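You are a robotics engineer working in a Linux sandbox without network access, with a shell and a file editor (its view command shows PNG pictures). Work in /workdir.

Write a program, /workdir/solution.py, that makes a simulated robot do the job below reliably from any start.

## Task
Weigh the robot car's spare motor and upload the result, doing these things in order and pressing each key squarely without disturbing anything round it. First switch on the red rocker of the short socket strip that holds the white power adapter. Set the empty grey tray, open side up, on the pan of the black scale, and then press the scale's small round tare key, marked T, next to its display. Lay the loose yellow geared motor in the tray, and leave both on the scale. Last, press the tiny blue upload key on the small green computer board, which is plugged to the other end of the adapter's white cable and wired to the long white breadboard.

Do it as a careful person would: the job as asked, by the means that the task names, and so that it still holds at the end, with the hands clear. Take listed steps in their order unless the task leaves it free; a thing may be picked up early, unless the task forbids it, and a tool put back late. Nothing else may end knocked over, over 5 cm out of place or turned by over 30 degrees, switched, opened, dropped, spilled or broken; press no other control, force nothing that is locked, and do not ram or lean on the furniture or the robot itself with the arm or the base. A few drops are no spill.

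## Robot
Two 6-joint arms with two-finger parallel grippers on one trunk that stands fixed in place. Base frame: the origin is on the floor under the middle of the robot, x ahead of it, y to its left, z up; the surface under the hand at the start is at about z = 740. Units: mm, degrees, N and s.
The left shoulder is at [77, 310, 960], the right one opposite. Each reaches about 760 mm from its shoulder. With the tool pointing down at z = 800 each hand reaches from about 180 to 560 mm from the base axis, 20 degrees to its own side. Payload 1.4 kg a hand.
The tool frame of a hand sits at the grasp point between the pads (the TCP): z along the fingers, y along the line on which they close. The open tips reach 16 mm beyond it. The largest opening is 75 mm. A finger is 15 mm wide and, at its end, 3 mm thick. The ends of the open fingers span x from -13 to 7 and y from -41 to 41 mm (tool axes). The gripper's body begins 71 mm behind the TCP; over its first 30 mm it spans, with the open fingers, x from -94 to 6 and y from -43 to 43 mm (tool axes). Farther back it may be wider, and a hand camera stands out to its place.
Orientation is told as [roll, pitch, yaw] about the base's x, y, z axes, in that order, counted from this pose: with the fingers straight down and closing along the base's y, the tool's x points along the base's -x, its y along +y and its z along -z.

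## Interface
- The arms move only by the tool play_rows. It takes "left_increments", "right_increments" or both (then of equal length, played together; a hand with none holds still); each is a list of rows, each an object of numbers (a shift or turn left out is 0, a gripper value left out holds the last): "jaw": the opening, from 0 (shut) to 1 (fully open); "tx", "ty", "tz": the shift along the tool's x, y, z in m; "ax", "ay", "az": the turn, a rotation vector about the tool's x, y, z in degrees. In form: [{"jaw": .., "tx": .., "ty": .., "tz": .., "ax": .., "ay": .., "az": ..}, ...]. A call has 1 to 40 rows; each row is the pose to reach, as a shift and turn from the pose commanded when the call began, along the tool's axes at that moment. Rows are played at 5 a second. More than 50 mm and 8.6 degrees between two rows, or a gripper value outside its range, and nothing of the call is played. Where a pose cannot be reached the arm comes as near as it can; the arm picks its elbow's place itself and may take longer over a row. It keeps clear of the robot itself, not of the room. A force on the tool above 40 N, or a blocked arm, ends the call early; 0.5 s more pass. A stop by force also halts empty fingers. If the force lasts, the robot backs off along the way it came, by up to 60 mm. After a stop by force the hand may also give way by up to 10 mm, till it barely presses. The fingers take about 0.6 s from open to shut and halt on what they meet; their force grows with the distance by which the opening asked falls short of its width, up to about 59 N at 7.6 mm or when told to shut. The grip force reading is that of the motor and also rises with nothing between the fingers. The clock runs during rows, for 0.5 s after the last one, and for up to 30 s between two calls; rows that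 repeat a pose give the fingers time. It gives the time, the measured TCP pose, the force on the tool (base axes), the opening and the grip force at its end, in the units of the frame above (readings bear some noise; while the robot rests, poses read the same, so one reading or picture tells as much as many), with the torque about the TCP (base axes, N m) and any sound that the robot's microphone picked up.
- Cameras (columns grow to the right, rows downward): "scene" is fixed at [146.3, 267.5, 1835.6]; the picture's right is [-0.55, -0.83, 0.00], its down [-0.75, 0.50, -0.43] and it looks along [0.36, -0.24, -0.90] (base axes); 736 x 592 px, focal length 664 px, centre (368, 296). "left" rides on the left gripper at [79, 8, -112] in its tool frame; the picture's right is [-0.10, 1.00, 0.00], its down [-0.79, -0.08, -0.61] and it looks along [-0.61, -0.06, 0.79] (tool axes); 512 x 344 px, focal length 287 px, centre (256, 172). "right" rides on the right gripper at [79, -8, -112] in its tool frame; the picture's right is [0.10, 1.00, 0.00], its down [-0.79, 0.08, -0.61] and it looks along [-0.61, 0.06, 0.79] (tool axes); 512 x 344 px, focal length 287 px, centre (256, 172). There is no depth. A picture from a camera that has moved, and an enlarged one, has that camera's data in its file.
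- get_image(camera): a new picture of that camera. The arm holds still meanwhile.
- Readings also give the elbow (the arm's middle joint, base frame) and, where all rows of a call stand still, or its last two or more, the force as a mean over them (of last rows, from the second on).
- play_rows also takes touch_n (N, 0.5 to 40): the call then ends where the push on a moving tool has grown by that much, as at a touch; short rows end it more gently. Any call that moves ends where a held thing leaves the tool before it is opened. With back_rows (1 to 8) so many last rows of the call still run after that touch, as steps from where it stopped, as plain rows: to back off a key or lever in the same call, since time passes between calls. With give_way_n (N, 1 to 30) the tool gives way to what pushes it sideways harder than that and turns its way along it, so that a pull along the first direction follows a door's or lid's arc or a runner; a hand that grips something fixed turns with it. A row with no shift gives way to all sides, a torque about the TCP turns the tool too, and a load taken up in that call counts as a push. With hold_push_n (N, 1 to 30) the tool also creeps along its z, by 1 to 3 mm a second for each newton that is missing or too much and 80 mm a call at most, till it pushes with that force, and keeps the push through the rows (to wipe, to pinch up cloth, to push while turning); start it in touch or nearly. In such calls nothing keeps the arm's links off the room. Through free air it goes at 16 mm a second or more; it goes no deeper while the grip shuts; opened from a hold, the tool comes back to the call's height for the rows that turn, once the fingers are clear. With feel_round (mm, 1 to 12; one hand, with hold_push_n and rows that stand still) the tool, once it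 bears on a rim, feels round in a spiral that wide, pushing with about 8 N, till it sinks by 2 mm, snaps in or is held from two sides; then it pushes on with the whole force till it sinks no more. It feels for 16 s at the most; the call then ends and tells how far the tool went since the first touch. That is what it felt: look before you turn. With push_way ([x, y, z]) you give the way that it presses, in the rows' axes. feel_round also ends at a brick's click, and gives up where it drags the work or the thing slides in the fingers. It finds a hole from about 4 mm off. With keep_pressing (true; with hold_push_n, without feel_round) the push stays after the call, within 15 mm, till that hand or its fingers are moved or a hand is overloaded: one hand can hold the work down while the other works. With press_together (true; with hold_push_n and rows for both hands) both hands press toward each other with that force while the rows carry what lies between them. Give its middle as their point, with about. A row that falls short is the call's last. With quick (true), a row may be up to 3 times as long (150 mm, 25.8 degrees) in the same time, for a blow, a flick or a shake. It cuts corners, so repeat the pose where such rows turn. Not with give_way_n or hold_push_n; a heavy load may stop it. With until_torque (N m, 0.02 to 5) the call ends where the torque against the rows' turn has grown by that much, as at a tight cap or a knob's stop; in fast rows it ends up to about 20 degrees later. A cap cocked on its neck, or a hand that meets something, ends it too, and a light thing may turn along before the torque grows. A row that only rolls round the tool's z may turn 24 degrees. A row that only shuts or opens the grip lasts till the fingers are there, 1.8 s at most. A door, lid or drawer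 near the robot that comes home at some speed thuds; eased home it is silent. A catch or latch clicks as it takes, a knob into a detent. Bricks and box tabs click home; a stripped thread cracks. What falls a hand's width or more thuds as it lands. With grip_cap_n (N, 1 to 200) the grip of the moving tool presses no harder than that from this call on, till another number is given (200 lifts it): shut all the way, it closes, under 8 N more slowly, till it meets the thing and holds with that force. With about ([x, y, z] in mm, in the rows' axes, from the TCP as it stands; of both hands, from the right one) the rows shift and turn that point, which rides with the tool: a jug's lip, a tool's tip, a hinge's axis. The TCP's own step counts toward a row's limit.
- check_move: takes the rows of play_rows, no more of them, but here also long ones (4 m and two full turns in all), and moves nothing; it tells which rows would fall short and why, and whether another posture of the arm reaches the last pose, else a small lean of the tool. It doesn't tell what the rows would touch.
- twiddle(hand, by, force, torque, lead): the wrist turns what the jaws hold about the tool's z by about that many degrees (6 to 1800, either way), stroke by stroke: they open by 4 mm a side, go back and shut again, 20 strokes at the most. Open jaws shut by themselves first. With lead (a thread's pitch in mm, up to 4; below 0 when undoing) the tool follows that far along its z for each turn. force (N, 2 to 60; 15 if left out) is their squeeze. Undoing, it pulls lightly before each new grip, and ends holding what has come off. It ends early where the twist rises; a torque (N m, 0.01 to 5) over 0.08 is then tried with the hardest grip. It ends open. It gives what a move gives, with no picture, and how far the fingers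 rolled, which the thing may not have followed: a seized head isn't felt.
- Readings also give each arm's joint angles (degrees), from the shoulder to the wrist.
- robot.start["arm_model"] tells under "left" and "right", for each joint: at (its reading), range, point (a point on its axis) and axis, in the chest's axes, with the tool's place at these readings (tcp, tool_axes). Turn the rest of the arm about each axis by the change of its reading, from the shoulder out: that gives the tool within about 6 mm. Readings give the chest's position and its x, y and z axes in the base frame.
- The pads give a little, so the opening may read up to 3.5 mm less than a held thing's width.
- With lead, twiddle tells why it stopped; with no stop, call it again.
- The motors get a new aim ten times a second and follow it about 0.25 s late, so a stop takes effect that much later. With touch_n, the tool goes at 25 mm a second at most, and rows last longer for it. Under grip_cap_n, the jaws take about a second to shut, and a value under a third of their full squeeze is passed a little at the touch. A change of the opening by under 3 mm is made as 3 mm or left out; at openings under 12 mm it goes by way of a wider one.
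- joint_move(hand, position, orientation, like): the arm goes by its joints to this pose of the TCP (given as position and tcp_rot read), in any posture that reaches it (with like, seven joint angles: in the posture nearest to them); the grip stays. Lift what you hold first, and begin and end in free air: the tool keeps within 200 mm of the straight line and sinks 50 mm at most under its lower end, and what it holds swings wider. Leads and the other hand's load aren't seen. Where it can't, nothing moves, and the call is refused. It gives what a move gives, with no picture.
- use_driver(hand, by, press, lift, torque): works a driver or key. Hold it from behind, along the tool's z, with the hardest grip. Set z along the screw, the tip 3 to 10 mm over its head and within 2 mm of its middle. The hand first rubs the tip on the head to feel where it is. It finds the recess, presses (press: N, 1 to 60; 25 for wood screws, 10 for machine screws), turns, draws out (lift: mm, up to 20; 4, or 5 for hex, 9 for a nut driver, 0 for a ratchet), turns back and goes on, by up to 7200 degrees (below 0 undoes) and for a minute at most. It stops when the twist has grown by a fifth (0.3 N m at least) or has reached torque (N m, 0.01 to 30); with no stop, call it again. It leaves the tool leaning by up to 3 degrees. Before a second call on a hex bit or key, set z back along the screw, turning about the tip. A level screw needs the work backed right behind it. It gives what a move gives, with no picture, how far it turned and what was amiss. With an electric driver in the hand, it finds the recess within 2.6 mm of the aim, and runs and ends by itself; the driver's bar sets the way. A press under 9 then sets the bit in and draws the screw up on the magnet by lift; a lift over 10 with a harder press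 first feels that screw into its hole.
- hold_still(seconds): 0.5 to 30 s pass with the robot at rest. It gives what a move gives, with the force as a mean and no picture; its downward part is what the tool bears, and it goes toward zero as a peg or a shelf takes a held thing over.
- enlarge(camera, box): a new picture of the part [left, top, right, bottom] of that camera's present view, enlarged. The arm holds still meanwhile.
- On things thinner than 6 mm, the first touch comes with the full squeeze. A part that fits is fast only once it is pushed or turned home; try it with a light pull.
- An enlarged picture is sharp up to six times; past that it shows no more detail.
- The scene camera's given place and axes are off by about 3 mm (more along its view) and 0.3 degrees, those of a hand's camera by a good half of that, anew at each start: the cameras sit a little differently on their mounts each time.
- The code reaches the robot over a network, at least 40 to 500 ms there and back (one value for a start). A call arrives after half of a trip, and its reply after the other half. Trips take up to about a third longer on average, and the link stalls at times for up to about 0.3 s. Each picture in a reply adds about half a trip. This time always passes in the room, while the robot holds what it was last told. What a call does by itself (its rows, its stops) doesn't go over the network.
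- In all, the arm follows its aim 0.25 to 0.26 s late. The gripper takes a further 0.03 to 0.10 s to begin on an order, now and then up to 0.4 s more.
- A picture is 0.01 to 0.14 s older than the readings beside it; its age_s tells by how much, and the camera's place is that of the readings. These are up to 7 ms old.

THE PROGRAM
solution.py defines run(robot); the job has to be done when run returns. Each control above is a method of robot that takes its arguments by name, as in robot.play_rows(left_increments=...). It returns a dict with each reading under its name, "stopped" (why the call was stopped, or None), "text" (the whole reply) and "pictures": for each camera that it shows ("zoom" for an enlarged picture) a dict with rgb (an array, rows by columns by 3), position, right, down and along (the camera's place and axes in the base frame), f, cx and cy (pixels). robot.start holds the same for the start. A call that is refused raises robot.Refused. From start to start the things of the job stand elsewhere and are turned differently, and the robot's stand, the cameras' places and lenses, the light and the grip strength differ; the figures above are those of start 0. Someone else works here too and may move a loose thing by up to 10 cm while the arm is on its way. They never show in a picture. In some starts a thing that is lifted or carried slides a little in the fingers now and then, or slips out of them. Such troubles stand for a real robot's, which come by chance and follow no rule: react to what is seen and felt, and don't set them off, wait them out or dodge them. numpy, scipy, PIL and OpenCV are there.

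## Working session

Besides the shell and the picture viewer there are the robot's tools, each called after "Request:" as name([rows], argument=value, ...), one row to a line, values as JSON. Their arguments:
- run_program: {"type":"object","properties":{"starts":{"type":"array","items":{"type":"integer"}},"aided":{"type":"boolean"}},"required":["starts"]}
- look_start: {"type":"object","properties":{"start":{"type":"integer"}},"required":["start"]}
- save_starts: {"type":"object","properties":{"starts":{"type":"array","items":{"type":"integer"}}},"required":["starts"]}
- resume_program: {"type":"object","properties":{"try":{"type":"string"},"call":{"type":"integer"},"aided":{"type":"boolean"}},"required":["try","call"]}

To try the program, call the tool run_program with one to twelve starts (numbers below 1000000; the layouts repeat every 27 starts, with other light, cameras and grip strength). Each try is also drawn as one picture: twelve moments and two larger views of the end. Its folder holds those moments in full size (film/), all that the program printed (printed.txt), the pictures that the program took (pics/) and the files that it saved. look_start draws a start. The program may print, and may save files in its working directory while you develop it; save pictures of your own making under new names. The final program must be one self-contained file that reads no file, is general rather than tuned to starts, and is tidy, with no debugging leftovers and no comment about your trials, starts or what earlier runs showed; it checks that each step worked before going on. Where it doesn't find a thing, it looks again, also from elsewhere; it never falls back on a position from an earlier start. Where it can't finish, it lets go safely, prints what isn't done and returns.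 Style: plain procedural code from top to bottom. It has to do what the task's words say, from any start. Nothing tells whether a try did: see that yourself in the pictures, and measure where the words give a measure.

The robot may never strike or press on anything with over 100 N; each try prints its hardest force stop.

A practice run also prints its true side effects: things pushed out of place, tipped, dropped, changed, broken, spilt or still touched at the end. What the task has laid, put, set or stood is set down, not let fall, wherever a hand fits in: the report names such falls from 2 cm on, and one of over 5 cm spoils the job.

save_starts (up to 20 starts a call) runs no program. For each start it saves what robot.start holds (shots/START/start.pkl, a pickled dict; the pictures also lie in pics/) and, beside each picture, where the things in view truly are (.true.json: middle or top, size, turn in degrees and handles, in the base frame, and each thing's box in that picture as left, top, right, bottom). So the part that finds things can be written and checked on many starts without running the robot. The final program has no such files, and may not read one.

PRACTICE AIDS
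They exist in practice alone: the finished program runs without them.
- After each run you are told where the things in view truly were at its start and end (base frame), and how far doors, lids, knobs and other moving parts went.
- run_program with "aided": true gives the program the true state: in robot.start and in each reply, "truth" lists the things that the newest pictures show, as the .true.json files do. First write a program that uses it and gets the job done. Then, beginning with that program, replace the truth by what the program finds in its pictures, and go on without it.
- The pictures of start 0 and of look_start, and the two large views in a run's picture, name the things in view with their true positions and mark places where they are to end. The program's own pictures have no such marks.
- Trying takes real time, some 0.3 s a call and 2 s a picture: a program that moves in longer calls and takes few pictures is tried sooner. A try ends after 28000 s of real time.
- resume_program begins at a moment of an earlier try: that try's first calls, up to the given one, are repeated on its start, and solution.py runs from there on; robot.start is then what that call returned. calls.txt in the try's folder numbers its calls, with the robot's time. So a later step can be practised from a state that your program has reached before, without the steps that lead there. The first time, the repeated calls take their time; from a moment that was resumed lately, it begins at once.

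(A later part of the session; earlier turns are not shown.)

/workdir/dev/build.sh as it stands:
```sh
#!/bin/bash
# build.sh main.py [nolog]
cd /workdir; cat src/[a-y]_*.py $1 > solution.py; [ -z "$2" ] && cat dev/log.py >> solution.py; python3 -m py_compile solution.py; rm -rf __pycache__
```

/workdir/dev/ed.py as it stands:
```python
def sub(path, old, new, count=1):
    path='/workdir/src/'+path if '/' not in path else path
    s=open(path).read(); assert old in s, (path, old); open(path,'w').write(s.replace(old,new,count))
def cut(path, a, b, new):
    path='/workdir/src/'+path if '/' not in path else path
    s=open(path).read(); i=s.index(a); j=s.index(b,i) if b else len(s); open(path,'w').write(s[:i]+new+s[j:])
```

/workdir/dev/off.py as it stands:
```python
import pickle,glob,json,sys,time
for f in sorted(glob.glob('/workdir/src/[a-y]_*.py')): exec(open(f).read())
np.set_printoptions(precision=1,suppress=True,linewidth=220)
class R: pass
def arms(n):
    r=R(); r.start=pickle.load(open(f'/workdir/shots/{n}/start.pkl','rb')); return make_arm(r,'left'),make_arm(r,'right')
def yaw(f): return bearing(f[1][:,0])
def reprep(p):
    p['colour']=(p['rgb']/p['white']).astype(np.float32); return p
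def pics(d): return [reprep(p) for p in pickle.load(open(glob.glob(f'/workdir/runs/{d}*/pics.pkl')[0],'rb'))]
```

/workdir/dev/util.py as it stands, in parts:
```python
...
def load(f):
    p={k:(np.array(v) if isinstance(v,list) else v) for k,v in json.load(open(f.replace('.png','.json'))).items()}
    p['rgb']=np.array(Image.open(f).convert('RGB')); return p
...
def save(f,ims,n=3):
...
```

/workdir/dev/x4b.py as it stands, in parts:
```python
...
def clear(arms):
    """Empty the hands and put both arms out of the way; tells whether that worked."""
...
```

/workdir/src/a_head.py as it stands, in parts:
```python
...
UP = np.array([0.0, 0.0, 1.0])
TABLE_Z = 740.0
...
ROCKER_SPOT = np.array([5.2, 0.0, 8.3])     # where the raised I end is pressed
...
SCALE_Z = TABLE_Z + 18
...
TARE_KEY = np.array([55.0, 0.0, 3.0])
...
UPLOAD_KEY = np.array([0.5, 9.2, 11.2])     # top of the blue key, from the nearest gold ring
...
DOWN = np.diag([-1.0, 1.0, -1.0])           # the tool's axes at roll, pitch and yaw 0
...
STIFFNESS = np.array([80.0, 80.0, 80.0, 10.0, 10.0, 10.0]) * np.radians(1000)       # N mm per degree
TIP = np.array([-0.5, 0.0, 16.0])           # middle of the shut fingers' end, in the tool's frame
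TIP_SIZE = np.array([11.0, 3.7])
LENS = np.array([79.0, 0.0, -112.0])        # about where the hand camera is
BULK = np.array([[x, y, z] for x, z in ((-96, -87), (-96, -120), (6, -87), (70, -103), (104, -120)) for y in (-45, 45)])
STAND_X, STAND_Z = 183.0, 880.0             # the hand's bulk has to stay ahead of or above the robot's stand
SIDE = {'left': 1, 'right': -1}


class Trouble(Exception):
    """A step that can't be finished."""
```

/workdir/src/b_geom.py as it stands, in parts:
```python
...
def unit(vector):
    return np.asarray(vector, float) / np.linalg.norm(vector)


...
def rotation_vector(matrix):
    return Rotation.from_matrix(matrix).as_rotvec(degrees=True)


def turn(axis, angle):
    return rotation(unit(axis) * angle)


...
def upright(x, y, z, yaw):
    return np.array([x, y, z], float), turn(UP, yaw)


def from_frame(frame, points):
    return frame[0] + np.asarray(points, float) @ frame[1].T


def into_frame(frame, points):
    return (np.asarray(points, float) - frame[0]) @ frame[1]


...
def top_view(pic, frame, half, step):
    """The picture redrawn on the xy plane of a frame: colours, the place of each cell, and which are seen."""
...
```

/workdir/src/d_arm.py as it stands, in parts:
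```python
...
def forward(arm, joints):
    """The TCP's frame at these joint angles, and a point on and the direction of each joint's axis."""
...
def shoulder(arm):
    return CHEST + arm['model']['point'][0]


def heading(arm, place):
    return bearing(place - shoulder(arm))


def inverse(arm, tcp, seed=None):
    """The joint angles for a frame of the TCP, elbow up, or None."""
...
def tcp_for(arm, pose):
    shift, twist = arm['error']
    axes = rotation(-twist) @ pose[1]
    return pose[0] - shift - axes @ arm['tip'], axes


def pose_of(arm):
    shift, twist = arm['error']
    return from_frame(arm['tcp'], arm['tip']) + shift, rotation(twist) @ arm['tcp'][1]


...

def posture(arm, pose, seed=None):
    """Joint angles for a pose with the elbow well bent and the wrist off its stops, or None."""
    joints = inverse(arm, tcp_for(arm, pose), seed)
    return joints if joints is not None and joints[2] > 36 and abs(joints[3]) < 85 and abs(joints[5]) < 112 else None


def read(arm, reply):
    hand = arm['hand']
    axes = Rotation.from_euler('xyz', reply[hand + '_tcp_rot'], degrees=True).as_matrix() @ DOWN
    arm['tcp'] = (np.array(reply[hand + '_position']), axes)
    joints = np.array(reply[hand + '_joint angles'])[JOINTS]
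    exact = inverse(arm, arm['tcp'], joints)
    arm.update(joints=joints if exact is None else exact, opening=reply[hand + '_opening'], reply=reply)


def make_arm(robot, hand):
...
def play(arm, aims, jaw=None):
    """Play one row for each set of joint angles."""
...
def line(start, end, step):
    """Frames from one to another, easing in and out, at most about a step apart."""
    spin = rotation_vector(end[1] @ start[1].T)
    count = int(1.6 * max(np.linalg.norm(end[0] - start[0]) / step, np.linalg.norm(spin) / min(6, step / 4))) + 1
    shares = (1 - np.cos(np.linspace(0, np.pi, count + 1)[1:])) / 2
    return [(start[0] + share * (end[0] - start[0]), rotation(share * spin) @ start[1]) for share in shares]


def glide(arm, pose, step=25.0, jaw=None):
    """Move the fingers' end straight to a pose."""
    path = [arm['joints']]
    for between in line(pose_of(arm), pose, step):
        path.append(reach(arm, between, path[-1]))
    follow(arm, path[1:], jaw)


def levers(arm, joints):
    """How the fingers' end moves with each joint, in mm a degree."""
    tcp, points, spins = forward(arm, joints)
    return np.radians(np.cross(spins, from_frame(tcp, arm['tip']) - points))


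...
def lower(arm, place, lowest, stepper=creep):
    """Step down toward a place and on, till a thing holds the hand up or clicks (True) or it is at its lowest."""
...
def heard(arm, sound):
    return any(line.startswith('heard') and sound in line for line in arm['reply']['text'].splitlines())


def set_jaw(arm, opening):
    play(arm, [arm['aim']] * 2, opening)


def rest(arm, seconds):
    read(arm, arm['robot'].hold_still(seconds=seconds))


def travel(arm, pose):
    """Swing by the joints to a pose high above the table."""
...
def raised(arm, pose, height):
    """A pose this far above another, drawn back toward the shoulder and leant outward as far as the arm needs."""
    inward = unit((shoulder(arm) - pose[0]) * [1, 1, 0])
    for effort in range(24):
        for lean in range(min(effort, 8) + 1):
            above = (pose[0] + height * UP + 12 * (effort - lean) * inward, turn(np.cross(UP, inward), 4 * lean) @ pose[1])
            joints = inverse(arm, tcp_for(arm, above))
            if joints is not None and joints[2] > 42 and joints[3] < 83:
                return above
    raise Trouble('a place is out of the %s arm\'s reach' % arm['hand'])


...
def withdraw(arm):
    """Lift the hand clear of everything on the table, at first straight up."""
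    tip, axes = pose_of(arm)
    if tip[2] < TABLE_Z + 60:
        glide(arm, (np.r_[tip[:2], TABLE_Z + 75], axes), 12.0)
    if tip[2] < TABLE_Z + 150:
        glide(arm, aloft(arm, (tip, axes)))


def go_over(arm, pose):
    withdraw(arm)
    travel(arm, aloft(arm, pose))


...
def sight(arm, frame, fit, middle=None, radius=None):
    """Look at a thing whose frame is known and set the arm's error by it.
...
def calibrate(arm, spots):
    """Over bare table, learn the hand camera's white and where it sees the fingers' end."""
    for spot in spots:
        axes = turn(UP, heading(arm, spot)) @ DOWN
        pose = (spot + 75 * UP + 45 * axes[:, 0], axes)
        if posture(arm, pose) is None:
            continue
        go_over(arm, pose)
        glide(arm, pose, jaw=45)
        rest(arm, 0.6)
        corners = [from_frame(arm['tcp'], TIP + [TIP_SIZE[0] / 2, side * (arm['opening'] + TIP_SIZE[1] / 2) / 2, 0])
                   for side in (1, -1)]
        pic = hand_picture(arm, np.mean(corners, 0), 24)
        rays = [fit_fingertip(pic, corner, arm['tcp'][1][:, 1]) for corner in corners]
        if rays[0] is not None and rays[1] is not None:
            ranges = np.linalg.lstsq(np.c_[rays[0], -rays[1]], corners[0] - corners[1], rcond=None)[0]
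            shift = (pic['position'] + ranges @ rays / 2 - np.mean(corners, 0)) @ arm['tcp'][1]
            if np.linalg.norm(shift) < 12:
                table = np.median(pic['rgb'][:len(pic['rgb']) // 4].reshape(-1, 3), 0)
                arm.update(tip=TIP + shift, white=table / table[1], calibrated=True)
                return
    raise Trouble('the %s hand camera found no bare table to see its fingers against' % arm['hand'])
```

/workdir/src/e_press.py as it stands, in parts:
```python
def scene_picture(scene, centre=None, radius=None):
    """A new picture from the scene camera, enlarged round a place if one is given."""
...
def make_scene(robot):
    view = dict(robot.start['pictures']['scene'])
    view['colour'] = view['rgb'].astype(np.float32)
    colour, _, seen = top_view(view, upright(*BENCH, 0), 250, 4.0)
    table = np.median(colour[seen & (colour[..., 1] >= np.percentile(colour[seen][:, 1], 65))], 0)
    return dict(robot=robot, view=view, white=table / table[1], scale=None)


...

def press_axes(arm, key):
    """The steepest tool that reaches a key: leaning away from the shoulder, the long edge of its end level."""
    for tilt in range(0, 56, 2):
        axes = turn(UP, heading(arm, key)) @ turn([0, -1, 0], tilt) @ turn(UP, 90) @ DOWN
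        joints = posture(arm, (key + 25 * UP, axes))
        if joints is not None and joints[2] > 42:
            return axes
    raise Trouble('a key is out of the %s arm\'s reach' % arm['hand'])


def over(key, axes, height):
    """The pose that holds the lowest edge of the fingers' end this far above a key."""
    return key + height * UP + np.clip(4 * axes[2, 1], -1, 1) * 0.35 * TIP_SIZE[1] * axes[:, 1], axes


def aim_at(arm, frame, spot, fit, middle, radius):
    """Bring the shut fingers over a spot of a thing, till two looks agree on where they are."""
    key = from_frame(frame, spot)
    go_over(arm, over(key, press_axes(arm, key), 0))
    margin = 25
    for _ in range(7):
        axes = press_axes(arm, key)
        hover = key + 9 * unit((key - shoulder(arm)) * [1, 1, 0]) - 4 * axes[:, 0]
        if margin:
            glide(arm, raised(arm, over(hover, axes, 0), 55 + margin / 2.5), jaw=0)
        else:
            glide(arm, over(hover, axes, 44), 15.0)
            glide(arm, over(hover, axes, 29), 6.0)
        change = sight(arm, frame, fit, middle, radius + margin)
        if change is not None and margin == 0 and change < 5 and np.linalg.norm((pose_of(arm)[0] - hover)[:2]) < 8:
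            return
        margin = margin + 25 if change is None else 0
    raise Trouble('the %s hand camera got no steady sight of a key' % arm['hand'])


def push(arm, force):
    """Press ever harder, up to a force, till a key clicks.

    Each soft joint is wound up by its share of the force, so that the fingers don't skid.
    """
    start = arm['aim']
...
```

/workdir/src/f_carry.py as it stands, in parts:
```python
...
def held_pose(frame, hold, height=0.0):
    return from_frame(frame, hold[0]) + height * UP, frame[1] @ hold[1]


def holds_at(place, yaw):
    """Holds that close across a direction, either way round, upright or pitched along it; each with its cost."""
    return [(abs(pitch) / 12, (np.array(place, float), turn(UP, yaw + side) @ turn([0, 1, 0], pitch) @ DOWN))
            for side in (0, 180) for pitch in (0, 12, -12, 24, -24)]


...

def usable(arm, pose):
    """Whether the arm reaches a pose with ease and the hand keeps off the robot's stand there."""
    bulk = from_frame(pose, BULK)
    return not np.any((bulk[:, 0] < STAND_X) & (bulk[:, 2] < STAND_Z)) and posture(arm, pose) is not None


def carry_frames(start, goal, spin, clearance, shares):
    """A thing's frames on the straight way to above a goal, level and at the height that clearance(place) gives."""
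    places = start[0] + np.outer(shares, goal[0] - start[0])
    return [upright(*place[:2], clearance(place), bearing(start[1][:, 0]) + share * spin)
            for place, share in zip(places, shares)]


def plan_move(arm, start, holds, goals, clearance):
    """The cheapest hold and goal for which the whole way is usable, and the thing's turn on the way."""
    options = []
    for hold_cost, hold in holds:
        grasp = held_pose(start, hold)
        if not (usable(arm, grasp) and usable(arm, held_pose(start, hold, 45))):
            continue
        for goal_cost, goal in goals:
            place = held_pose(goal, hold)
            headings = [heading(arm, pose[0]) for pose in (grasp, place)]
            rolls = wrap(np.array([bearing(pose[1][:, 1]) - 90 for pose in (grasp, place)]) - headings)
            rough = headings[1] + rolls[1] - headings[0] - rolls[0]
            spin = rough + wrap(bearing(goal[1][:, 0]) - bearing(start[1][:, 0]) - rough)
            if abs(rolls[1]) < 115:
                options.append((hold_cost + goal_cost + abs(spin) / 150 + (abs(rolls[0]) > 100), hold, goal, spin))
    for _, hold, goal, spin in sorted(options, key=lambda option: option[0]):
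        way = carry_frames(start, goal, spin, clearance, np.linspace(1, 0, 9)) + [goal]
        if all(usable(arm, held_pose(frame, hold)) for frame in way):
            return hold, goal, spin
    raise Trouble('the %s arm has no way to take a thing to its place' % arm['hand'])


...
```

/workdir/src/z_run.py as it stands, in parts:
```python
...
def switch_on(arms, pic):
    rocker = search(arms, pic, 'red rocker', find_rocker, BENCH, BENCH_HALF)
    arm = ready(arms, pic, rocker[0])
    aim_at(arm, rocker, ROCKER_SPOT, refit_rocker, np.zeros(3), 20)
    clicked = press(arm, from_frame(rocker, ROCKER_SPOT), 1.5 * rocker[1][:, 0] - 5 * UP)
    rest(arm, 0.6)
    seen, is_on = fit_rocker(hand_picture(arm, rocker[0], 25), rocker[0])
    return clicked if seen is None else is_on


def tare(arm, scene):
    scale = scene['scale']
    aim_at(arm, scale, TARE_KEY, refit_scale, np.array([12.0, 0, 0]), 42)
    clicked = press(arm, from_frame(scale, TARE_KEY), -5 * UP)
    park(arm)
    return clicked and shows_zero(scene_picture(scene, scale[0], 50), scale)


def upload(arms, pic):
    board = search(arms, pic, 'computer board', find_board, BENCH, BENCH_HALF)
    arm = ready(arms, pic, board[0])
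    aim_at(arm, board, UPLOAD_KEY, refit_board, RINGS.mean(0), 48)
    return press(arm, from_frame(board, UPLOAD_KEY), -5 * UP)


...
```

```bash
cd /workdir/dev && cat > t26.py <<'E'
exec(open('off.py').read())
for n in range(27):
    T=json.load(open(glob.glob(f'../shots/{n}/pics/*scene.true.json')[0]))
    T=T if isinstance(T,list) else T.get('things',T)
    if n==0: print(T[:3])
    g=lambda s:[t for t in T if t['name'].startswith(s)]
    try: print(n,[ (np.round(t.get('middle',t.get('top'))).astype(int).tolist()[:2],round(t.get('turn',t.get('turned',0)))) for t in (g('grey recycling tray')[0],g('geared motor')[0],g('kitchen scale pan')[0])])
    except Exception as e: print(n,'err',e)
E
python3 t26.py 2>&1 | cut -c1-700; ls ../runs/016_start16/film
```

```text
[{'name': 'short socket rail switch', 'centre': [619.0, 235.0, 784.0], 'handles': [[619.0, 235.0, 787.0]], 'moves': 'turns', 'axis': [0.0, 1.0, 0.0], 'pivot': [620.0, 235.0, 782.0], 'now': -12.0, 'shut_open': [-12.0, 12.0], 'box': [226, 340, 238, 354]}, {'name': 'grey recycling tray', 'centre': [258.0, 19.0, 751.0], 'size': [150.0, 110.0, 22.0], 'yaw': 112.0, 'tilt': 0, 'foot_top_z': [740.0, 762.0], 'box': [407, 404, 510, 518]}, {'name': 'kitchen scale pan', 'top': [540.0, -52.0, 758.0], 'size': [146.0, 140.0], 'yaw': 0.0}]
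0 err loop of ufunc does not support argument 0 of type NoneType which has no callable rint method
1 err loop of ufunc does not support argument 0 of type NoneType which has no callable rint method
2 err loop of ufunc does not support argument 0 of type NoneType which has no callable rint method
3 err loop of ufunc does not support argument 0 of type NoneType which has no callable rint method
4 err loop of ufunc does not support argument 0 of type NoneType which has no callable rint method
5 err loop of ufunc does not support argument 0 of type NoneType which has no callable rint method
6 err loop of ufunc does not support argument 0 of type NoneType which has no callable rint method
7 err loop of ufunc does not support argument 0 of type NoneType which has no callable rint method
8 err loop of ufunc does not support argument 0 of type NoneType which has no callable rint method
9 err loop of ufunc does not support argument 0 of type NoneType which has no callable rint method
10 err loop of ufunc does not support argument 0 of type NoneType which has no callable rint method
11 err loop of ufunc does not support argument 0 of type NoneType which has no callable rint method
12 err loop of ufunc does not support argument 0 of type NoneType which has no callable rint method
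13 err loop of ufunc does not support argument 0 of type NoneType which has no callable rint method
14 err loop of ufunc does not support argument 0 of type NoneType which has no callable rint method
15 err loop of ufunc does not support argument 0 of type NoneType which has no callable rint method
16 err loop of ufunc does not support argument 0 of type NoneType which has no callable rint method
17 err loop of ufunc does not support argument 0 of type NoneType which has no callable rint method
18 err loop of ufunc does not support argument 0 of type NoneType which has no callable rint method
19 err loop of ufunc does not support argument 0 of type NoneType which has no callable rint method
20 err loop of ufunc does not support argument 0 of type NoneType which has no callable rint method
21 err loop of ufunc does not support argument 0 of type NoneType which has no callable rint method
22 err loop of ufunc does not support argument 0 of type NoneType which has no callable rint method
23 err loop of ufunc does not support argument 0 of type NoneType which has no callable rint method
24 err loop of ufunc does not support argument 0 of type NoneType which has no callable rint method
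25 err loop of ufunc does not support argument 0 of type NoneType which has no callable rint method
26 err loop of ufunc does not support argument 0 of type NoneType which has no callable rint method
00_0s.png
01_14s.png
02_37s.png
03_49s.png
04_71s.png
05_85s.png
06_111s.png
07_132s.png
08_155s.png
09_184s.png
10_195s.png
11_201s.png
```

View /workdir/runs/016_start16/film.png

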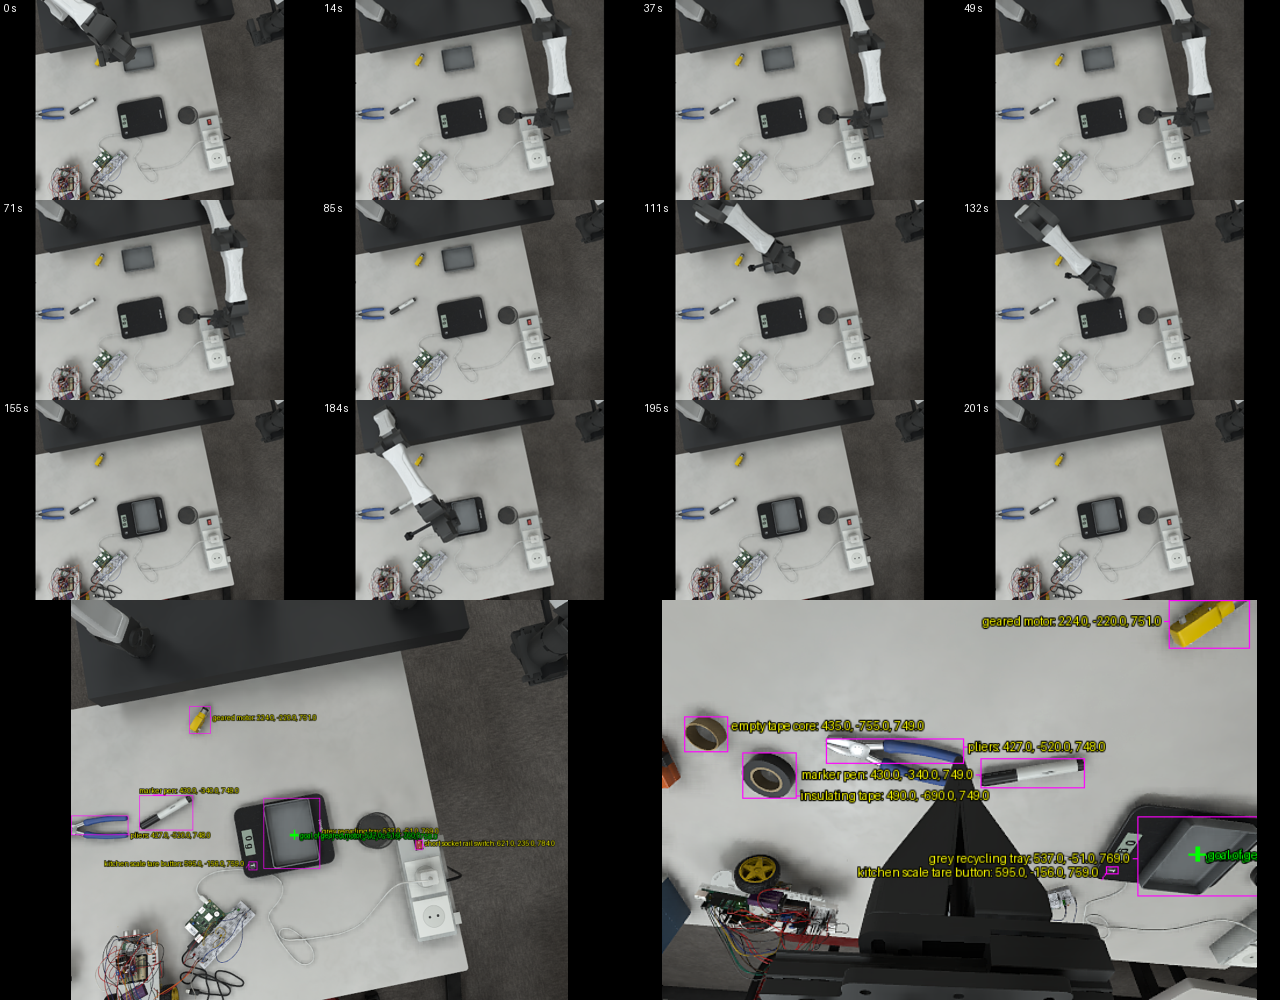

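```bash
cd /workdir/dev && cat > t26.py <<'E'
exec(open('off.py').read())
def truth(n):
    T=json.load(open(glob.glob(f'../shots/{n}/pics/*scene.true.json')[0]))
    T=T if isinstance(T,list) else T.get('things',T)
    for f in glob.glob(f'../shots/{n}/pics/*t.true.json'):
        U=json.load(open(f)); T=T+(U if isinstance(U,list) else U.get('things',U))
    g=lambda s:[t for t in T if t['name']==s]
    return [g(s)[0] if g(s) else None for s in ('grey recycling tray','geared motor','kitchen scale pan')]
if __name__=='__main__':
  for n in range(27):
    print(n,[t and (np.round(t.get('centre',t.get('top'))).astype(int).tolist()[:2],round(t['yaw'])) for t in truth(n)],end='; ')
E
python3 t26.py 2>&1 | cut -c1-3000; grep -l check_move *.py
```

```text
0 [([258, 19], 112), ([371, -171], -18), ([540, -52], 0)]; 1 [([339, 14], 79), ([301, -195], -19), ([540, -52], 0)]; 2 [([336, 25], 74), ([295, -215], -160), ([540, -52], 0)]; 3 [([364, -58], 110), ([260, -75], -8), ([540, -2], 0)]; 4 [([351, -79], 12), ([404, -240], 82), ([540, -52], 0)]; 5 [([333, 56], -60), ([403, -157], 141), ([540, -52], 0)]; 6 [([256, 76], 78), ([492, -166], 87), ([540, -2], 0)]; 7 [([258, 74], -5), ([394, -121], -158), ([540, -2], 0)]; 8 [([331, 38], 31), ([311, -321], -57), ([540, -52], 0)]; 9 [([313, 39], 142), ([310, -224], -113), ([540, -52], 0)]; 10 [([319, -38], -166), ([267, -223], 9), ([540, -52], 0)]; 11 [([364, -99], 80), ([501, -227], -149), ([540, -52], 0)]; 12 [([322, -134], 63), ([451, -222], -129), ([540, -52], 0)]; 13 [([262, -48], 88), ([410, -155], 59), ([540, -2], 0)]; 14 [([304, 47], 125), ([223, -195], 130), ([540, -2], 0)]; 15 [([266, -3], -124), ([283, -212], 141), ([540, -52], 0)]; 16 [([256, -37], -91), ([224, -220], -131), ([540, -52], 0)]; 17 [([331, -3], 131), ([312, -278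], 79), ([540, -52], 0)]; 18 [([253, -84], -41), ([333, -210], 71), ([540, -52], 0)]; 19 [([269, 22], -115), ([356, -124], 48), ([540, -2], 0)]; 20 [([264, 75], -145), ([246, -87], -175), ([540, -2], 0)]; 21 [([349, 61], 105), ([307, -181], 52), ([540, -52], 0)]; 22 [([279, -36], 153), ([241, -240], -155), ([540, -52], 0)]; 23 [([296, 72], 111), ([372, -127], 96), ([540, -2], 0)]; 24 [([289, 18], 172), ([362, -200], -158), ([540, -2], 0)]; 25 [([399, -4], -2), ([309, -240], -34), ([590, -102], 0)]; 26 [([347, -23], -90), ([291, -150], 156), ([540, -52], 0)]; 
```

```bash
cd /workdir && cat > dev/x4.py <<'E'
np.set_printoptions(precision=1,suppress=True,linewidth=220)
def run(robot):
    import pickle
    arms = [make_arm(robot, hand) for hand in SIDE]; L,arm=arms
    scene = make_scene(robot); clear(arms); P=[]
    def chk(tag,pose):
        start=forward(arm,arm['aim'])[0]; o,a=tcp_for(arm,pose)
        n=np.r_[into_frame(start,o)/1000,rotation_vector(start[1].T@a)]
        try: r=robot.check_move(right_increments=[dict(zip(('tx','ty','tz','ax','ay','az'),n.tolist()))]); print(tag,r['text'][:260].replace('\n',' | '))
        except robot.Refused as e: print(tag,'refused',e)
    travel(arm,(np.array([300,-200,900.]),DOWN))
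    for x in (260,240,220,200,180):
        for yaw in (0,90): chk('x%d yaw%d'%(x,yaw),(np.array([x,-180,746.]),turn(UP,yaw)@DOWN))
    cam=scene['view']['position']
    for roll in (0,90,-90):
        p=np.array([560,-150,1050.]); al=unit(p-cam); z=unit(np.cross(al,np.cross(unit([1,.35,0]),al))); x=-al; y=np.cross(z,x)
        ax=np.c_[x,y,z]@turn(UP,roll+180)
        if inverse(arm,tcp_for(arm,(p,ax))) is None: ax=ax@turn(UP,180)
        try: travel(arm,(p,ax))
        except Exception as e: print(roll,e); continue
        set_jaw(arm,40); rest(arm,0.6)
        pic=scene_picture(scene,from_frame(pose_of(arm),[0,0,-110]),170); pic.pop('owner'); P.append((pic,pose_of(arm)))
    pickle.dump(P,open('D.pkl','wb'))
E
cat src/z_run.py dev/x4.py > dev/x4b.py; dev/build.sh dev/x4b.py nolog
```

```text
(no output)
```

Request:
run_program(starts=[16], aided=true)

```text
start 16: the program ran to its end; ended at 20 s after 24 calls; force stops 0; side effects: none; picture: runs/022_start16/film.png
truly, at the start (base frame, mm): short socket rail switch middle [619.0, 235.0, 784.0], turned to -12.0 degrees (shut -12.0, open 12.0); grey recycling tray middle [256.0, -37.0, 751.0], turned -91.0 degrees; kitchen scale pan top [540.0, -52.0, 758.0], turned 0.0 degrees; kitchen scale tare button middle [595.0, -156.0, 759.0], slid to -0.0 (shut 0.0, open 2.0); geared motor middle [224.0, -220.0, 751.0], turned -131.0 degrees; grey recycling tray floor top [256.0, -37.0, 742.0], turned -91.0 degrees; kitchen scale middle [540.0, -70.0, 749.0], turned 0.0 degrees; marker pen middle [430.0, -340.0, 749.0], turned -70.0 degrees
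truly, at the end (base frame, mm): short socket rail switch middle [619.0, 235.0, 784.0], turned to -12.0 degrees (shut -12.0, open 12.0); grey recycling tray middle [256.0, -37.0, 751.0], turned -91.0 degrees; kitchen scale pan top [540.0, -52.0, 758.0], turned 0.0 degrees; kitchen scale tare button middle [595.0, -156.0, 759.0], slid to -0.0 (shut 0.0, open 2.0); geared motor middle [224.0, -220.0, 751.0], turned -131.0 degrees; grey recycling tray floor top [256.0, -37.0, 742.0], turned -91.0 degrees; kitchen scale middle [540.0, -70.0, 749.0], turned 0.0 degrees; jumper wire middle [702.0, -227.0, 781.0]; jumper wire middle [721.0, -273.0, 810.0]; jumper wire middle [742.0, -243.0, 812.0]; jumper wire middle [755.0, -226.0, 815.0]; jumper wire middle [696.0, -239.0, 774.0]; jumper wire middle [736.0, -255.0, 802.0]; jumper wire middle [741.0, -302.0, 800.0]; computer power plug middle [651.0, -287.0, 744.0], turned -54.0 degrees; white power cable middle [724.0, -47.0, 754.0]
truly, parts that move: short socket rail switch turns from -12 (shut) to 12 (open) degrees: -12 at the start, -12 to -12 on the way, -12 at the end; kitchen scale tare button slides from 0 (shut) to 2 (open) mm: -0 at the start, -0 to -0 on the way, -0 at the end
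x260 yaw0 every row is in reach
x260 yaw90 every row is in reach
x240 yaw0 every row is in reach
x240 yaw90 every row is in reach
x220 yaw0 every row is in reach
x220 yaw90 right hand would fall short: row 1 (row 1: the arm would meet the robot's body; short by 17.0 mm and 9.0 degrees; no clear posture reaches the last pose from here; it does with the tool turned by [-11.0, 11.0, 0.0] degrees about the base axes)
x200 yaw0 every row is in reach
x200 yaw90 right hand would fall short: row 1 (row 1: the arm would meet the robot's body; short by 46.0 mm and 22.0 degrees; no clear posture reaches the last pose from here; it does with the tool turned by [0.0, 30.0, 0.0] degrees about the base axes)
x180 yaw0 every row is in reach
x180 yaw90 right hand would fall short: row 1 (row 1: the arm would meet the robot's body; short by 64.0 mm and 30.0 degrees; no clear posture reaches the last pose from here)
```

```bash
cd /workdir/dev && cat > t27.py <<'E'
exec(open('off.py').read())
from util import save
P=pickle.load(open('../runs/022_start16/D.pkl','rb')); ims=[]
for pic,pose in P:
    al=unit(pose[0]-pic['position']); k=0 if abs(al@pose[1][:,0])<0.5 else 1
    fr=(from_frame(pose,[0,0,-110]),np.c_[pose[1][:,2],pose[1][:,k],np.cross(pose[1][:,2],pose[1][:,k])])
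    col,pl,_=top_view(pic,fr,140,0.5); im=np.clip((col/255)**0.5*255,0,255).astype(np.uint8).copy()
    for v in range(-120,121,20):
        c=int((v+140)*2); cv2.line(im,(c,0),(c,560),(255,0,255) if v==0 else (90,160,255),1) if v%40==0 else None; cv2.putText(im,'xy'[k]+str(v),(c-10,10),0,.35,(255,0,0))
    for z in range(-240,21,20):
        r=int((z+110+140)*2); cv2.line(im,(0,r),(560 if z%40==0 else 20,r),(90,160,255),1); cv2.putText(im,str(z),(0,r),0,.35,(255,0,0))
    ims.append(im)
save('a.png',ims,3)
E
python3 t27.py
```

```text
(no output)
```

View /workdir/dev/a.png

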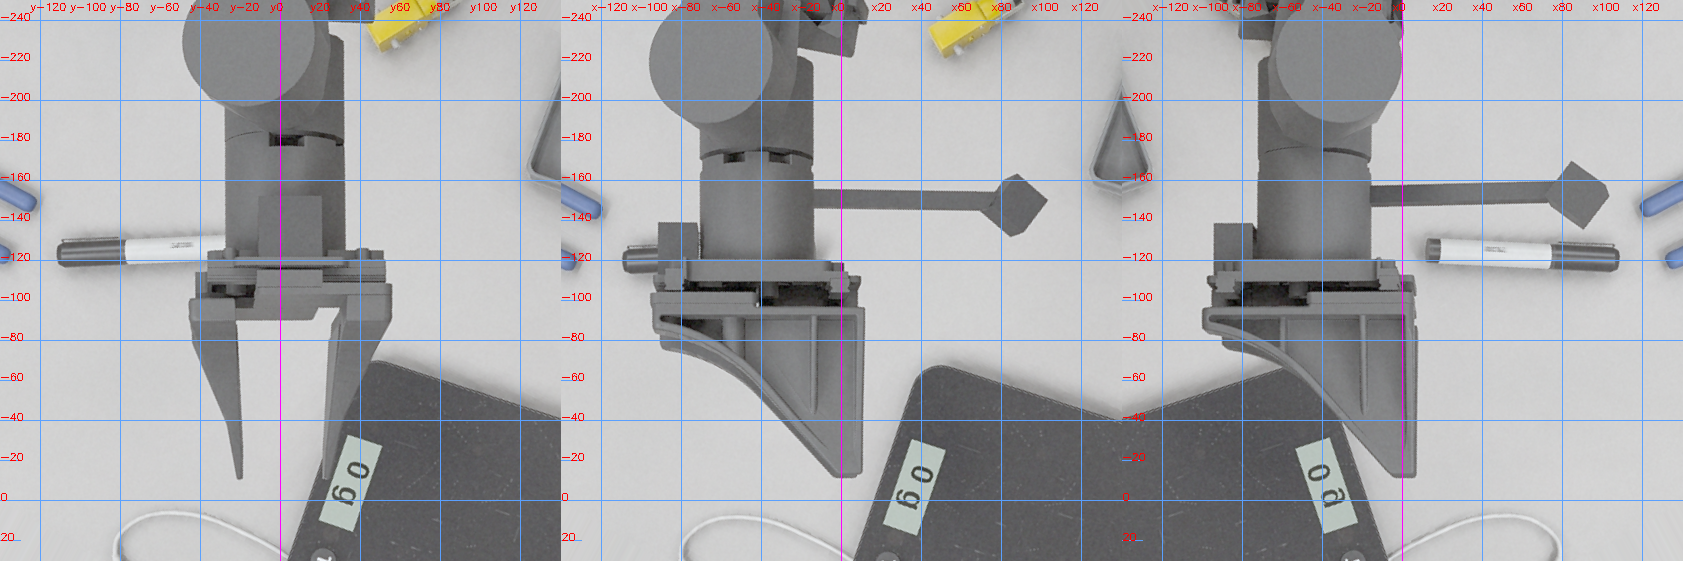

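```bash
cd /workdir/dev && cat > e6.py <<'E'
from ed import *
cut('a_head.py','TIP = np.array','SIDE =','''TIP = np.array([-0.5, 0.0, 16.0])           # middle of the shut fingers' end, in the tool's frame
TIP_EDGE = 1.3                              # from there to its long edges
CORNER = np.array([6.5, 1.5, 14.3])         # the fingertip's corner that the hand camera sees; y is from the pad's face
LENS = np.array([79.0, 0.0, -112.0])        # about where the hand camera is
BULK = np.array([[x, side * y, z] for side in (1, -1)       # the hand's corners, from the fingers' end
                 for x, y, z in ((-96, 52, -68), (-96, 52, -110), (8, 52, -68), (8, 52, -110), (90, 24, -120))])
STAND_X, STAND_Z = 178.0, 875.0             # the hand has to stay ahead of or above the robot's stand
''')
sub('d_arm.py','''        corners = [from_frame(arm['tcp'], TIP + [TIP_SIZE[0] / 2, side * (arm['opening'] + TIP_SIZE[1] / 2) / 2, 0])
                   for side in (1, -1)]
''','''        corners = [from_frame(arm['tcp'], (CORNER + [0, arm['opening'] / 2, 0]) * [1, side, 1]) for side in (1, -1)]
''')
cut('d_arm.py','def posture','def read','''def posture(arm, pose, bend=36):
    """Joint angles for a pose with the wrist off its stops and the elbow bent by more than an angle, or None.

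    The straighter the elbow, the more the arm shakes and the falser it reads.
    """
    joints = inverse(arm, tcp_for(arm, pose))
    return joints if joints is not None and joints[2] > bend and abs(joints[3]) < 85 and abs(joints[5]) < 112 else None


''')
sub('d_arm.py',"joints[2] > 42 and joints[3] < 83","joints[2] > 46 and joints[3] < 83")
sub('d_arm.py',"""        glide(arm, (np.r_[tip[:2], TABLE_Z + 75], axes), 12.0)
""","""        glide(arm, raised(arm, (tip, axes), TABLE_Z + 75 - tip[2]), 12.0)
""")
cut('e_press.py','def press_axes',None,'''def press_axes(arm, key):
    """The steepest tool that reaches a key with ease: leaning away from the shoulder, the long edge of its end level."""
    for tilt in range(0, 58, 2):
        axes = turn(UP, heading(arm, key)) @ turn([0, -1, 0], tilt) @ turn(UP, 90) @ DOWN
        if posture(arm, (key + 20 * UP, axes), 54) is not None:
            return axes
    raise Trouble('a key is out of the %s arm\\'s reach' % arm['hand'])


def over(key, axes, height):
    """The pose that holds the lowest edge of the fingers' end this far above a key."""
    return key + height * UP + np.clip(4 * axes[2, 1], -1, 1) * TIP_EDGE * axes[:, 1], axes


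def aim_at(arm, frame, spot, fit, middle, radius):
    """Bring the shut fingers over a spot of a thing, till two looks agree on where they are."""
    key = from_frame(frame, spot)
    axes = press_axes(arm, key)
    go_over(arm, over(key, axes, 0))
    margin = 25
    for _ in range(8):
        if posture(arm, (key, axes), 50) is None or posture(arm, (key, axes), 64) is not None:
            axes = press_axes(arm, key)
        hover = key + 9 * unit((key - shoulder(arm)) * [1, 1, 0]) - 4 * axes[:, 0]
        if margin:
            glide(arm, raised(arm, over(hover, axes, 0), 55 + margin / 2.5), jaw=0)
        else:
            glide(arm, over(hover, axes, 48), 15.0)
            glide(arm, over(hover, axes, 30), 6.0)
        change = sight(arm, frame, fit, middle, radius + margin)
        if change is not None and margin == 0 and change < 5 and np.linalg.norm((pose_of(arm)[0] - hover)[:2]) < 8:
            return
        margin = margin + 25 if change is None else 0
    raise Trouble('the %s hand camera got no steady sight of a key' % arm['hand'])


def push(arm, force):
    """Press ever harder, up to a force and to one step past a key's click; tells whether one was heard.

    Each soft joint is wound up by its share of the force, so that the fingers don't skid.
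    """
    wind = np.degrees(levers(arm, arm['joints'])) @ force / STIFFNESS / 6
    clicked = heard(arm, 'click')
    for _ in range(6):
        play(arm, [arm['aim'] + wind / 2, arm['aim'] + wind])
        if clicked:
            break
        clicked = heard(arm, 'click')
    return clicked


def press(arm, key, force):
    """Press the key that the fingers are over and lift them off it the way they came.

    Tells whether it clicked as it was pressed, and whether it did as it was let up.
    """
    place = over(key, pose_of(arm)[1], 0)[0]
    if not lower(arm, place, key[2] - 6, swing):
        arm['touch'], down = arm['aim'], False
    else:
        down = push(arm, force)
    rise = np.eye(6)[1] * 40 / levers(arm, arm['joints'])[1, 2]
    play(arm, [(arm['aim'] + arm['touch']) / 2] + [arm['touch'] + share * rise for share in np.linspace(0, 1, 6)])
    return down, heard(arm, 'click')


''')
sub('f_carry.py',"for pitch in (0, 12, -12, 24, -24)]","for pitch in (12, 0, -12, -24, -36)]")
cut('f_carry.py','def usable','def carry_frames','''def usable(arm, pose, bend):
    """Whether the arm reaches a pose and the hand keeps off the robot's stand there, both truly and as it is read."""
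    bulk = np.vstack([from_frame(pose, BULK), from_frame(tcp_for(arm, pose), BULK + TIP)])
    return not np.any((bulk[:, 0] < STAND_X) & (bulk[:, 2] < STAND_Z)) and posture(arm, pose, bend) is not None


''')
sub('f_carry.py',"if not (usable(arm, grasp) and usable(arm, held_pose(start, hold, 45))):","if not (usable(arm, grasp, 36) and usable(arm, held_pose(start, hold, 45), 36)):")
sub('f_carry.py','''    for _, hold, goal, spin in sorted(options, key=lambda option: option[0]):
        way = carry_frames(start, goal, spin, clearance, np.linspace(1, 0, 9)) + [goal]
        if all(usable(arm, held_pose(frame, hold)) for frame in way):
            return hold, goal, spin
''','''    for bend in (46, 36):
        for _, hold, goal, spin in sorted(options, key=lambda option: option[0]):
            way = carry_frames(start, goal, spin, clearance, np.linspace(1, 0, 9)) + [goal]
            if all(usable(arm, held_pose(frame, hold), bend) for frame in way):
                return hold, goal, spin
''')
sub('z_run.py',"clicked = press(arm, from_frame(rocker, ROCKER_SPOT), 1.5 * rocker[1][:, 0] - 5 * UP)","clicked = press(arm, from_frame(rocker, ROCKER_SPOT), 2.5 * rocker[1][:, 0] - 8 * UP)[0]")
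sub('z_run.py',"clicked = press(arm, from_frame(scale, TARE_KEY), -5 * UP)","clicked = press(arm, from_frame(scale, TARE_KEY), -8 * UP)[0]")
sub('z_run.py',"return press(arm, from_frame(board, UPLOAD_KEY), -5 * UP)","return all(press(arm, from_frame(board, UPLOAD_KEY), -8 * UP))")
E
python3 e6.py && cat > t28.py <<'E'
exec(open('off.py').read())
from t26 import truth
class Done(Exception): pass
_pm=plan_move
def plan_move(arm,start,holds,goals,cl):
    t=time.time()
    try: hold,goal,spin=_pm(arm,start,holds,goals,cl)
    except Trouble: print('  NOWAY',end=''); raise Done
    a,b=[inverse(arm,tcp_for(arm,held_pose(f,hold))) for f in (start,goal)]
    pitch=np.degrees(np.arcsin(hold[1][2,0]))
    print(' | hold',hold[0][:2].round(),'p%+.0f'%pitch,'J3 %.0f %.0f'%(a[2],b[2]),'roll %.0f %.0f'%(a[5],b[5]),'goal %.0f'%yaw(goal),'%.0fs'%(time.time()-t),end=''); raise Done
def sight_scale(a,s): pass
rng=np.random.default_rng(int(sys.argv[1]))
for n in range(27):
    L,A=arms(n); tr,mo,pan=truth(n)
    if mo is None: continue
    robot=A['robot']; sc=make_scene(robot); pic=dict(sc['view'],colour=(sc['view']['rgb']/sc['white']).astype(np.float32))
    A['error']=A['error at scale']=rng.normal(0,1,(2,3))*[[10],[3]]*(int(sys.argv[1])>0)
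    scale=upright(pan['top'][0],pan['top'][1]-104,SCALE_Z,0); print(n,end='')
    for f,a in ((move_tray,(upright(*tr['centre'][:2],740,tr['yaw']),scale)),(move_motor,(upright(*mo['centre'][:2],740,mo['yaw']+90),upright(*pan['top'],0)))):
        try: f(A,pic,*a)
        except Done: pass
    print()
E
python3 t28.py 0 | sed 's/   */ /g'
```

```text
0 | hold [ -0. -54.] p-12 J3 93 49 roll -57 21 goal 0 1s | hold [4. 0.] p+12 J3 96 49 roll -40 -98 goal 135 1s
1 | hold [ -0. -54.] p-12 J3 84 49 roll -36 21 goal 0 1s | hold [4. 0.] p+12 J3 117 49 roll -36 -98 goal 135 1s
2 | hold [ -0. -54.] p-12 J3 83 49 roll -30 21 goal 0 1s | hold [4. 0.] p+12 J3 136 51 roll 71 94 goal -75 2s
3 | hold [74. 0.] p-12 J3 95 56 roll 27 -53 goal 180 1s | hold [4. 0.] p-24 J3 140 51 roll -35 -13 goal 45 2s
4 | hold [-74. 0.] p+0 J3 120 55 roll -52 -54 goal 0 1s | hold [4. 0.] p-12 J3 118 50 roll 17 13 goal -165 1s
5 | hold [-74. 0.] p-12 J3 70 70 roll 30 -58 goal 0 1s | hold [4. 0.] p-12 J3 111 50 roll -28 -2 goal -150 1s
6 | hold [ -0. -54.] p-24 J3 104 65 roll -22 27 goal 0 0s | hold [4. 0.] p-24 J3 102 50 roll 20 32 goal 180 1s
7 | hold [74. 0.] p+0 J3 59 65 roll -29 110 goal -170 1s | hold [4. 0.] p-24 J3 106 52 roll -90 -28 goal -120 3s
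8 | hold [ -0. -54.] p-12 J3 96 49 roll 13 21 goal 0 1s | hold [4. 0.] p-24 J3 151 66 roll -40 -3 goal 30 1s
9 | hold [74. 0.] p+0 J3 70 55 roll 10 -54 goal 180 1s | hold [4. 0.] p+12 J3 116 51 roll 30 94 goal -75 1s
10 | hold [ 0. 54.] p-12 J3 118 49 roll 23 21 goal 180 1s | hold [4. 0.] p+12 J3 138 49 roll -59 -98 goal 135 1s
11 | hold [74. 0.] p+0 J3 81 55 roll 46 -54 goal 180 1s | hold [4. 0.] p+12 J3 61 51 roll 59 94 goal -75 1s
12 | hold [74. 0.] p+0 J3 100 54 roll 59 -54 goal 180 1s | hold [4. 0.] p+12 J3 73 51 roll 41 94 goal -75 1s
13 | hold [ -0. -54.] p-24 J3 124 65 roll -45 27 goal 0 1s | hold [4. 0.] p-24 J3 116 50 roll 56 32 goal 180 2s
14 | hold [-74. 0.] p+0 J3 81 65 roll 9 110 goal 10 1s NOWAY
15 | hold [-74. 0.] p+0 J3 85 54 roll 84 -54 goal 0 0s | hold [4. 0.] p-12 J3 145 50 roll -29 -2 goal -150 1s
16 | hold [ 0. 54.] p-12 J3 112 49 roll -41 21 goal 180 0s | hold [4. 0.] p+12 J3 143 51 roll 47 94 goal -75 0s
17 | hold [74. 0.] p+0 J3 77 55 roll 15 -54 goal 180 1s | hold [4. 0.] p-12 J3 143 50 roll 16 -2 goal -150 1s
18 | hold [ 0. 54.] p-12 J3 115 49 roll -90 21 goal 180 1s | hold [4. 0.] p-24 J3 144 60 roll 40 43 goal 165 1s
19 | hold [-74. 0.] p-12 J3 78 56 roll 83 -53 goal 0 1s | hold [4. 0.] p-24 J3 120 50 roll 78 32 goal 180 2s
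20 | hold [-20. 54.] p-24 J3 110 56 roll 19 26 goal 180 1s | hold [4. 0.] p-24 J3 143 52 roll -50 -28 goal -120 2s
21 | hold [74. 0.] p-12 J3 55 70 roll 42 -58 goal 180 1s | hold [4. 0.] p+12 J3 121 51 roll 51 95 goal 105 1s
22 | hold [-74. 0.] p+0 J3 96 76 roll -21 105 goal 10 1s | hold [4. 0.] p+12 J3 147 51 roll 60 94 goal -75 1s
23 | hold [-74. 0.] p+0 J3 84 65 roll 25 110 goal 10 1s | hold [4. 0.] p-24 J3 129 50 roll 24 32 goal 180 2s
24 | hold [-74. 0.] p+0 J3 73 65 roll -33 110 goal 10 1s | hold [4. 0.] p-24 J3 119 52 roll -101 -28 goal -120 4s
25 | hold [-74. 0.] p-12 J3 101 58 roll -39 -66 goal 0 2s | hold [4. 0.] p-24 J3 149 51 roll -45 -9 goal 30 2s
26 | hold [-74. 0.] p+0 J3 66 55 roll 47 -54 goal 0 1s | hold [4. 0.] p-12 J3 137 50 roll -32 -2 goal -150 2s
```

```bash
cd /workdir && cat > dev/x4.py <<'E'
np.set_printoptions(precision=1,suppress=True,linewidth=220)
def run(robot):
    arms = [make_arm(robot, hand) for hand in SIDE]; L,arm=arms
    clear(arms)
    def chk(tag,pose):
        start=forward(arm,arm['aim'])[0]; o,a=tcp_for(arm,pose)
        n=np.r_[into_frame(start,o)/1000,rotation_vector(start[1].T@a)]
        b=from_frame(pose,BULK); m=b[b[:,2]<875]; j=inverse(arm,(o,a))
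        try: r=robot.check_move(right_increments=[dict(zip(('tx','ty','tz','ax','ay','az'),n.tolist()))]); print(tag,'minx %.0f'%m[:,0].min(),'cam',b[4],j if j is None else j[1:4],r['text'][:130].replace('right hand would fall short: row 1 (row 1: the arm would',''))
        except robot.Refused as e: print(tag,'refused',e)
    travel(arm,(np.array([300,-200,900.]),DOWN))
    for p in (24,12,0,-12,-24,-36):
        chk('L14 p%d'%p,(np.array([223,-195,745.]),turn(UP,40)@turn([0,1,0],p)@DOWN))
    for p in (0,-12,-24,-36):
        chk('x230 p%d'%p,(np.array([230,-100,745.]),turn([0,1,0],p)@DOWN))
    for x in (260,250,240,230,220,210): chk('yaw90 x%d'%x,(np.array([x,-100,745.]),turn(UP,90)@DOWN))
    for x in (300,290,280,270,260): chk('yaw135 x%d'%x,(np.array([x,-100,745.]),turn(UP,135)@DOWN))
E
cat src/z_run.py dev/x4.py > dev/x4b.py; dev/build.sh dev/x4b.py nolog
```

```text
(no output)
```

Request:
run_program(starts=[14], aided=true)

```text
start 14: the program ran to its end; ended at 6 s after 23 calls; force stops 0; side effects: none; picture: runs/023_start14/film.png
truly, at the start (base frame, mm): short socket rail switch middle [619.0, 285.0, 784.0], turned to -12.0 degrees (shut -12.0, open 12.0); grey recycling tray middle [304.0, 47.0, 751.0], turned 125.0 degrees; kitchen scale pan top [540.0, -2.0, 758.0], turned 0.0 degrees; kitchen scale tare button middle [595.0, -106.0, 759.0], slid to -0.0 (shut 0.0, open 2.0); geared motor middle [223.0, -195.0, 751.0], turned 130.0 degrees; grey recycling tray floor top [304.0, 47.0, 742.0], turned 125.0 degrees; marker pen middle [430.0, -290.0, 749.0], turned -70.0 degrees; kitchen scale middle [540.0, -20.0, 749.0], turned 0.0 degrees; pliers middle [427.0, -470.0, 748.0], turned -98.0 degrees; computer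 power plug middle [651.0, -238.0, 744.0], turned -54.0 degrees
truly, at the end (base frame, mm): short socket rail switch middle [619.0, 285.0, 784.0], turned to -12.0 degrees (shut -12.0, open 12.0); grey recycling tray middle [304.0, 47.0, 751.0], turned 125.0 degrees; kitchen scale pan top [540.0, -2.0, 758.0], turned 0.0 degrees; kitchen scale tare button middle [595.0, -106.0, 759.0], slid to -0.0 (shut 0.0, open 2.0); geared motor middle [223.0, -195.0, 751.0], turned 130.0 degrees; grey recycling tray floor top [304.0, 47.0, 742.0], turned 125.0 degrees; marker pen middle [430.0, -290.0, 749.0], turned -70.0 degrees; pliers middle [427.0, -470.0, 748.0], turned -98.0 degrees; kitchen scale middle [540.0, -20.0, 749.0], turned 0.0 degrees; computer power plug middle [651.0, -238.0, 744.0], turned -54.0 degrees; jumper wire middle [702.0, -177.0, 781.0]; jumper wire middle [721.0, -223.0, 810.0]; single-board computer middle [701.0, -243.0, 750.0], turned -54.0 degrees; jumper wire middle [736.0, -205.0, 802.0]
truly, parts that move: short socket rail switch turns from -12 (shut) to 12 (open) degrees: -12 at the start, -12 to -12 on the way, -12 at the end; kitchen scale tare button slides from 0 (shut) to 2 (open) mm: -0 at the start, -0 to -0 on the way, -0 at the end
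L14 p24 minx 205 cam [ 182.  -198.1  891.2] [ 39.3 118.   46.7] every row is in reach
L14 p12 minx 194 cam [ 159.2 -217.2  881.1] [ 28.  130.6  33.3] every row is in reach
L14 p0 minx 139 cam [ 138.6 -234.5  865. ] [ 17.3 143.2  19.6] every row is in reach
L14 p-12 minx 121 cam [ 121.  -249.2  843.7] [  7.5 155.6   5. ]  meet the robot's body; short by 15.0 mm and 3.0 degrees; no clear posture
L14 p-24 minx 107 cam [ 107.2 -260.8  818. ] [ -0.  167.9 -11.7]  meet the robot's body; short by 36.0 mm and 10.0 degrees; no clear postur
L14 p-36 minx 98 cam [  97.8 -268.8  789.2] None  meet the robot's body; short by 53.0 mm and 16.0 degrees; no clear postur
x230 p0 minx 140 cam [140. -76. 865.] [ 25.7 129.3  25. ] every row is in reach
x230 p-12 minx 117 cam [117.  -76.  843.7] [ 19.1 138.5  14.4]  meet the robot's body; short by 17.0 mm and 1.0 degrees; no clear posture
x230 p-24 minx 99 cam [ 99. -76. 818.] [ 15.3 146.4   4.3]  meet the robot's body; short by 41.0 mm and 5.0 degrees; no clear posture
x230 p-36 minx 87 cam [ 86.7 -76.  789.2] [ 15.1 152.5  -5.3]  meet the robot's body; short by 59.0 mm and 10.0 degrees; no clear postur
yaw90 x260 minx 208 cam [ 236. -190.  865.] [ 29.1 123.3  27.6] every row is in reach
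yaw90 x250 minx 198 cam [ 226. -190.  865.] [ 28.2 125.   26.9] every row is in reach
yaw90 x240 minx 188 cam [ 216. -190.  865.] [ 27.2 126.6  26.2] every row is in reach
yaw90 x230 minx 178 cam [ 206. -190.  865.] [ 26.4 128.1  25.5] every row is in reach
yaw90 x220 minx 168 cam [ 196. -190.  865.] [ 25.5 129.6  24.9]  meet the robot's body; short by 19.0 mm and 9.0 degrees; no clear posture
yaw90 x210 minx 158 cam [ 186. -190.  865.] [ 24.7 131.   24.3]  meet the robot's body; short by 37.0 mm and 16.0 degrees; no clear postur
yaw135 x300 minx 195 cam [ 346.7 -180.6  865. ] [ 28.6 124.3  27.2] every row is in reach
yaw135 x290 minx 185 cam [ 336.7 -180.6  865. ] [ 27.6 126.   26.4] every row is in reach
yaw135 x280 minx 175 cam [ 326.7 -180.6  865. ] [ 26.6 127.7  25.7] every row is in reach
yaw135 x270 minx 165 cam [ 316.7 -180.6  865. ] [ 25.6 129.4  25. ]  meet the robot's body; short by 6.0 mm and 4.0 degrees; no clear posture 
yaw135 x260 minx 155 cam [ 306.7 -180.6  865. ] [ 24.7 130.9  24.3]  meet the robot's body; short by 21.0 mm and 15.0 degrees; no clear postur
```

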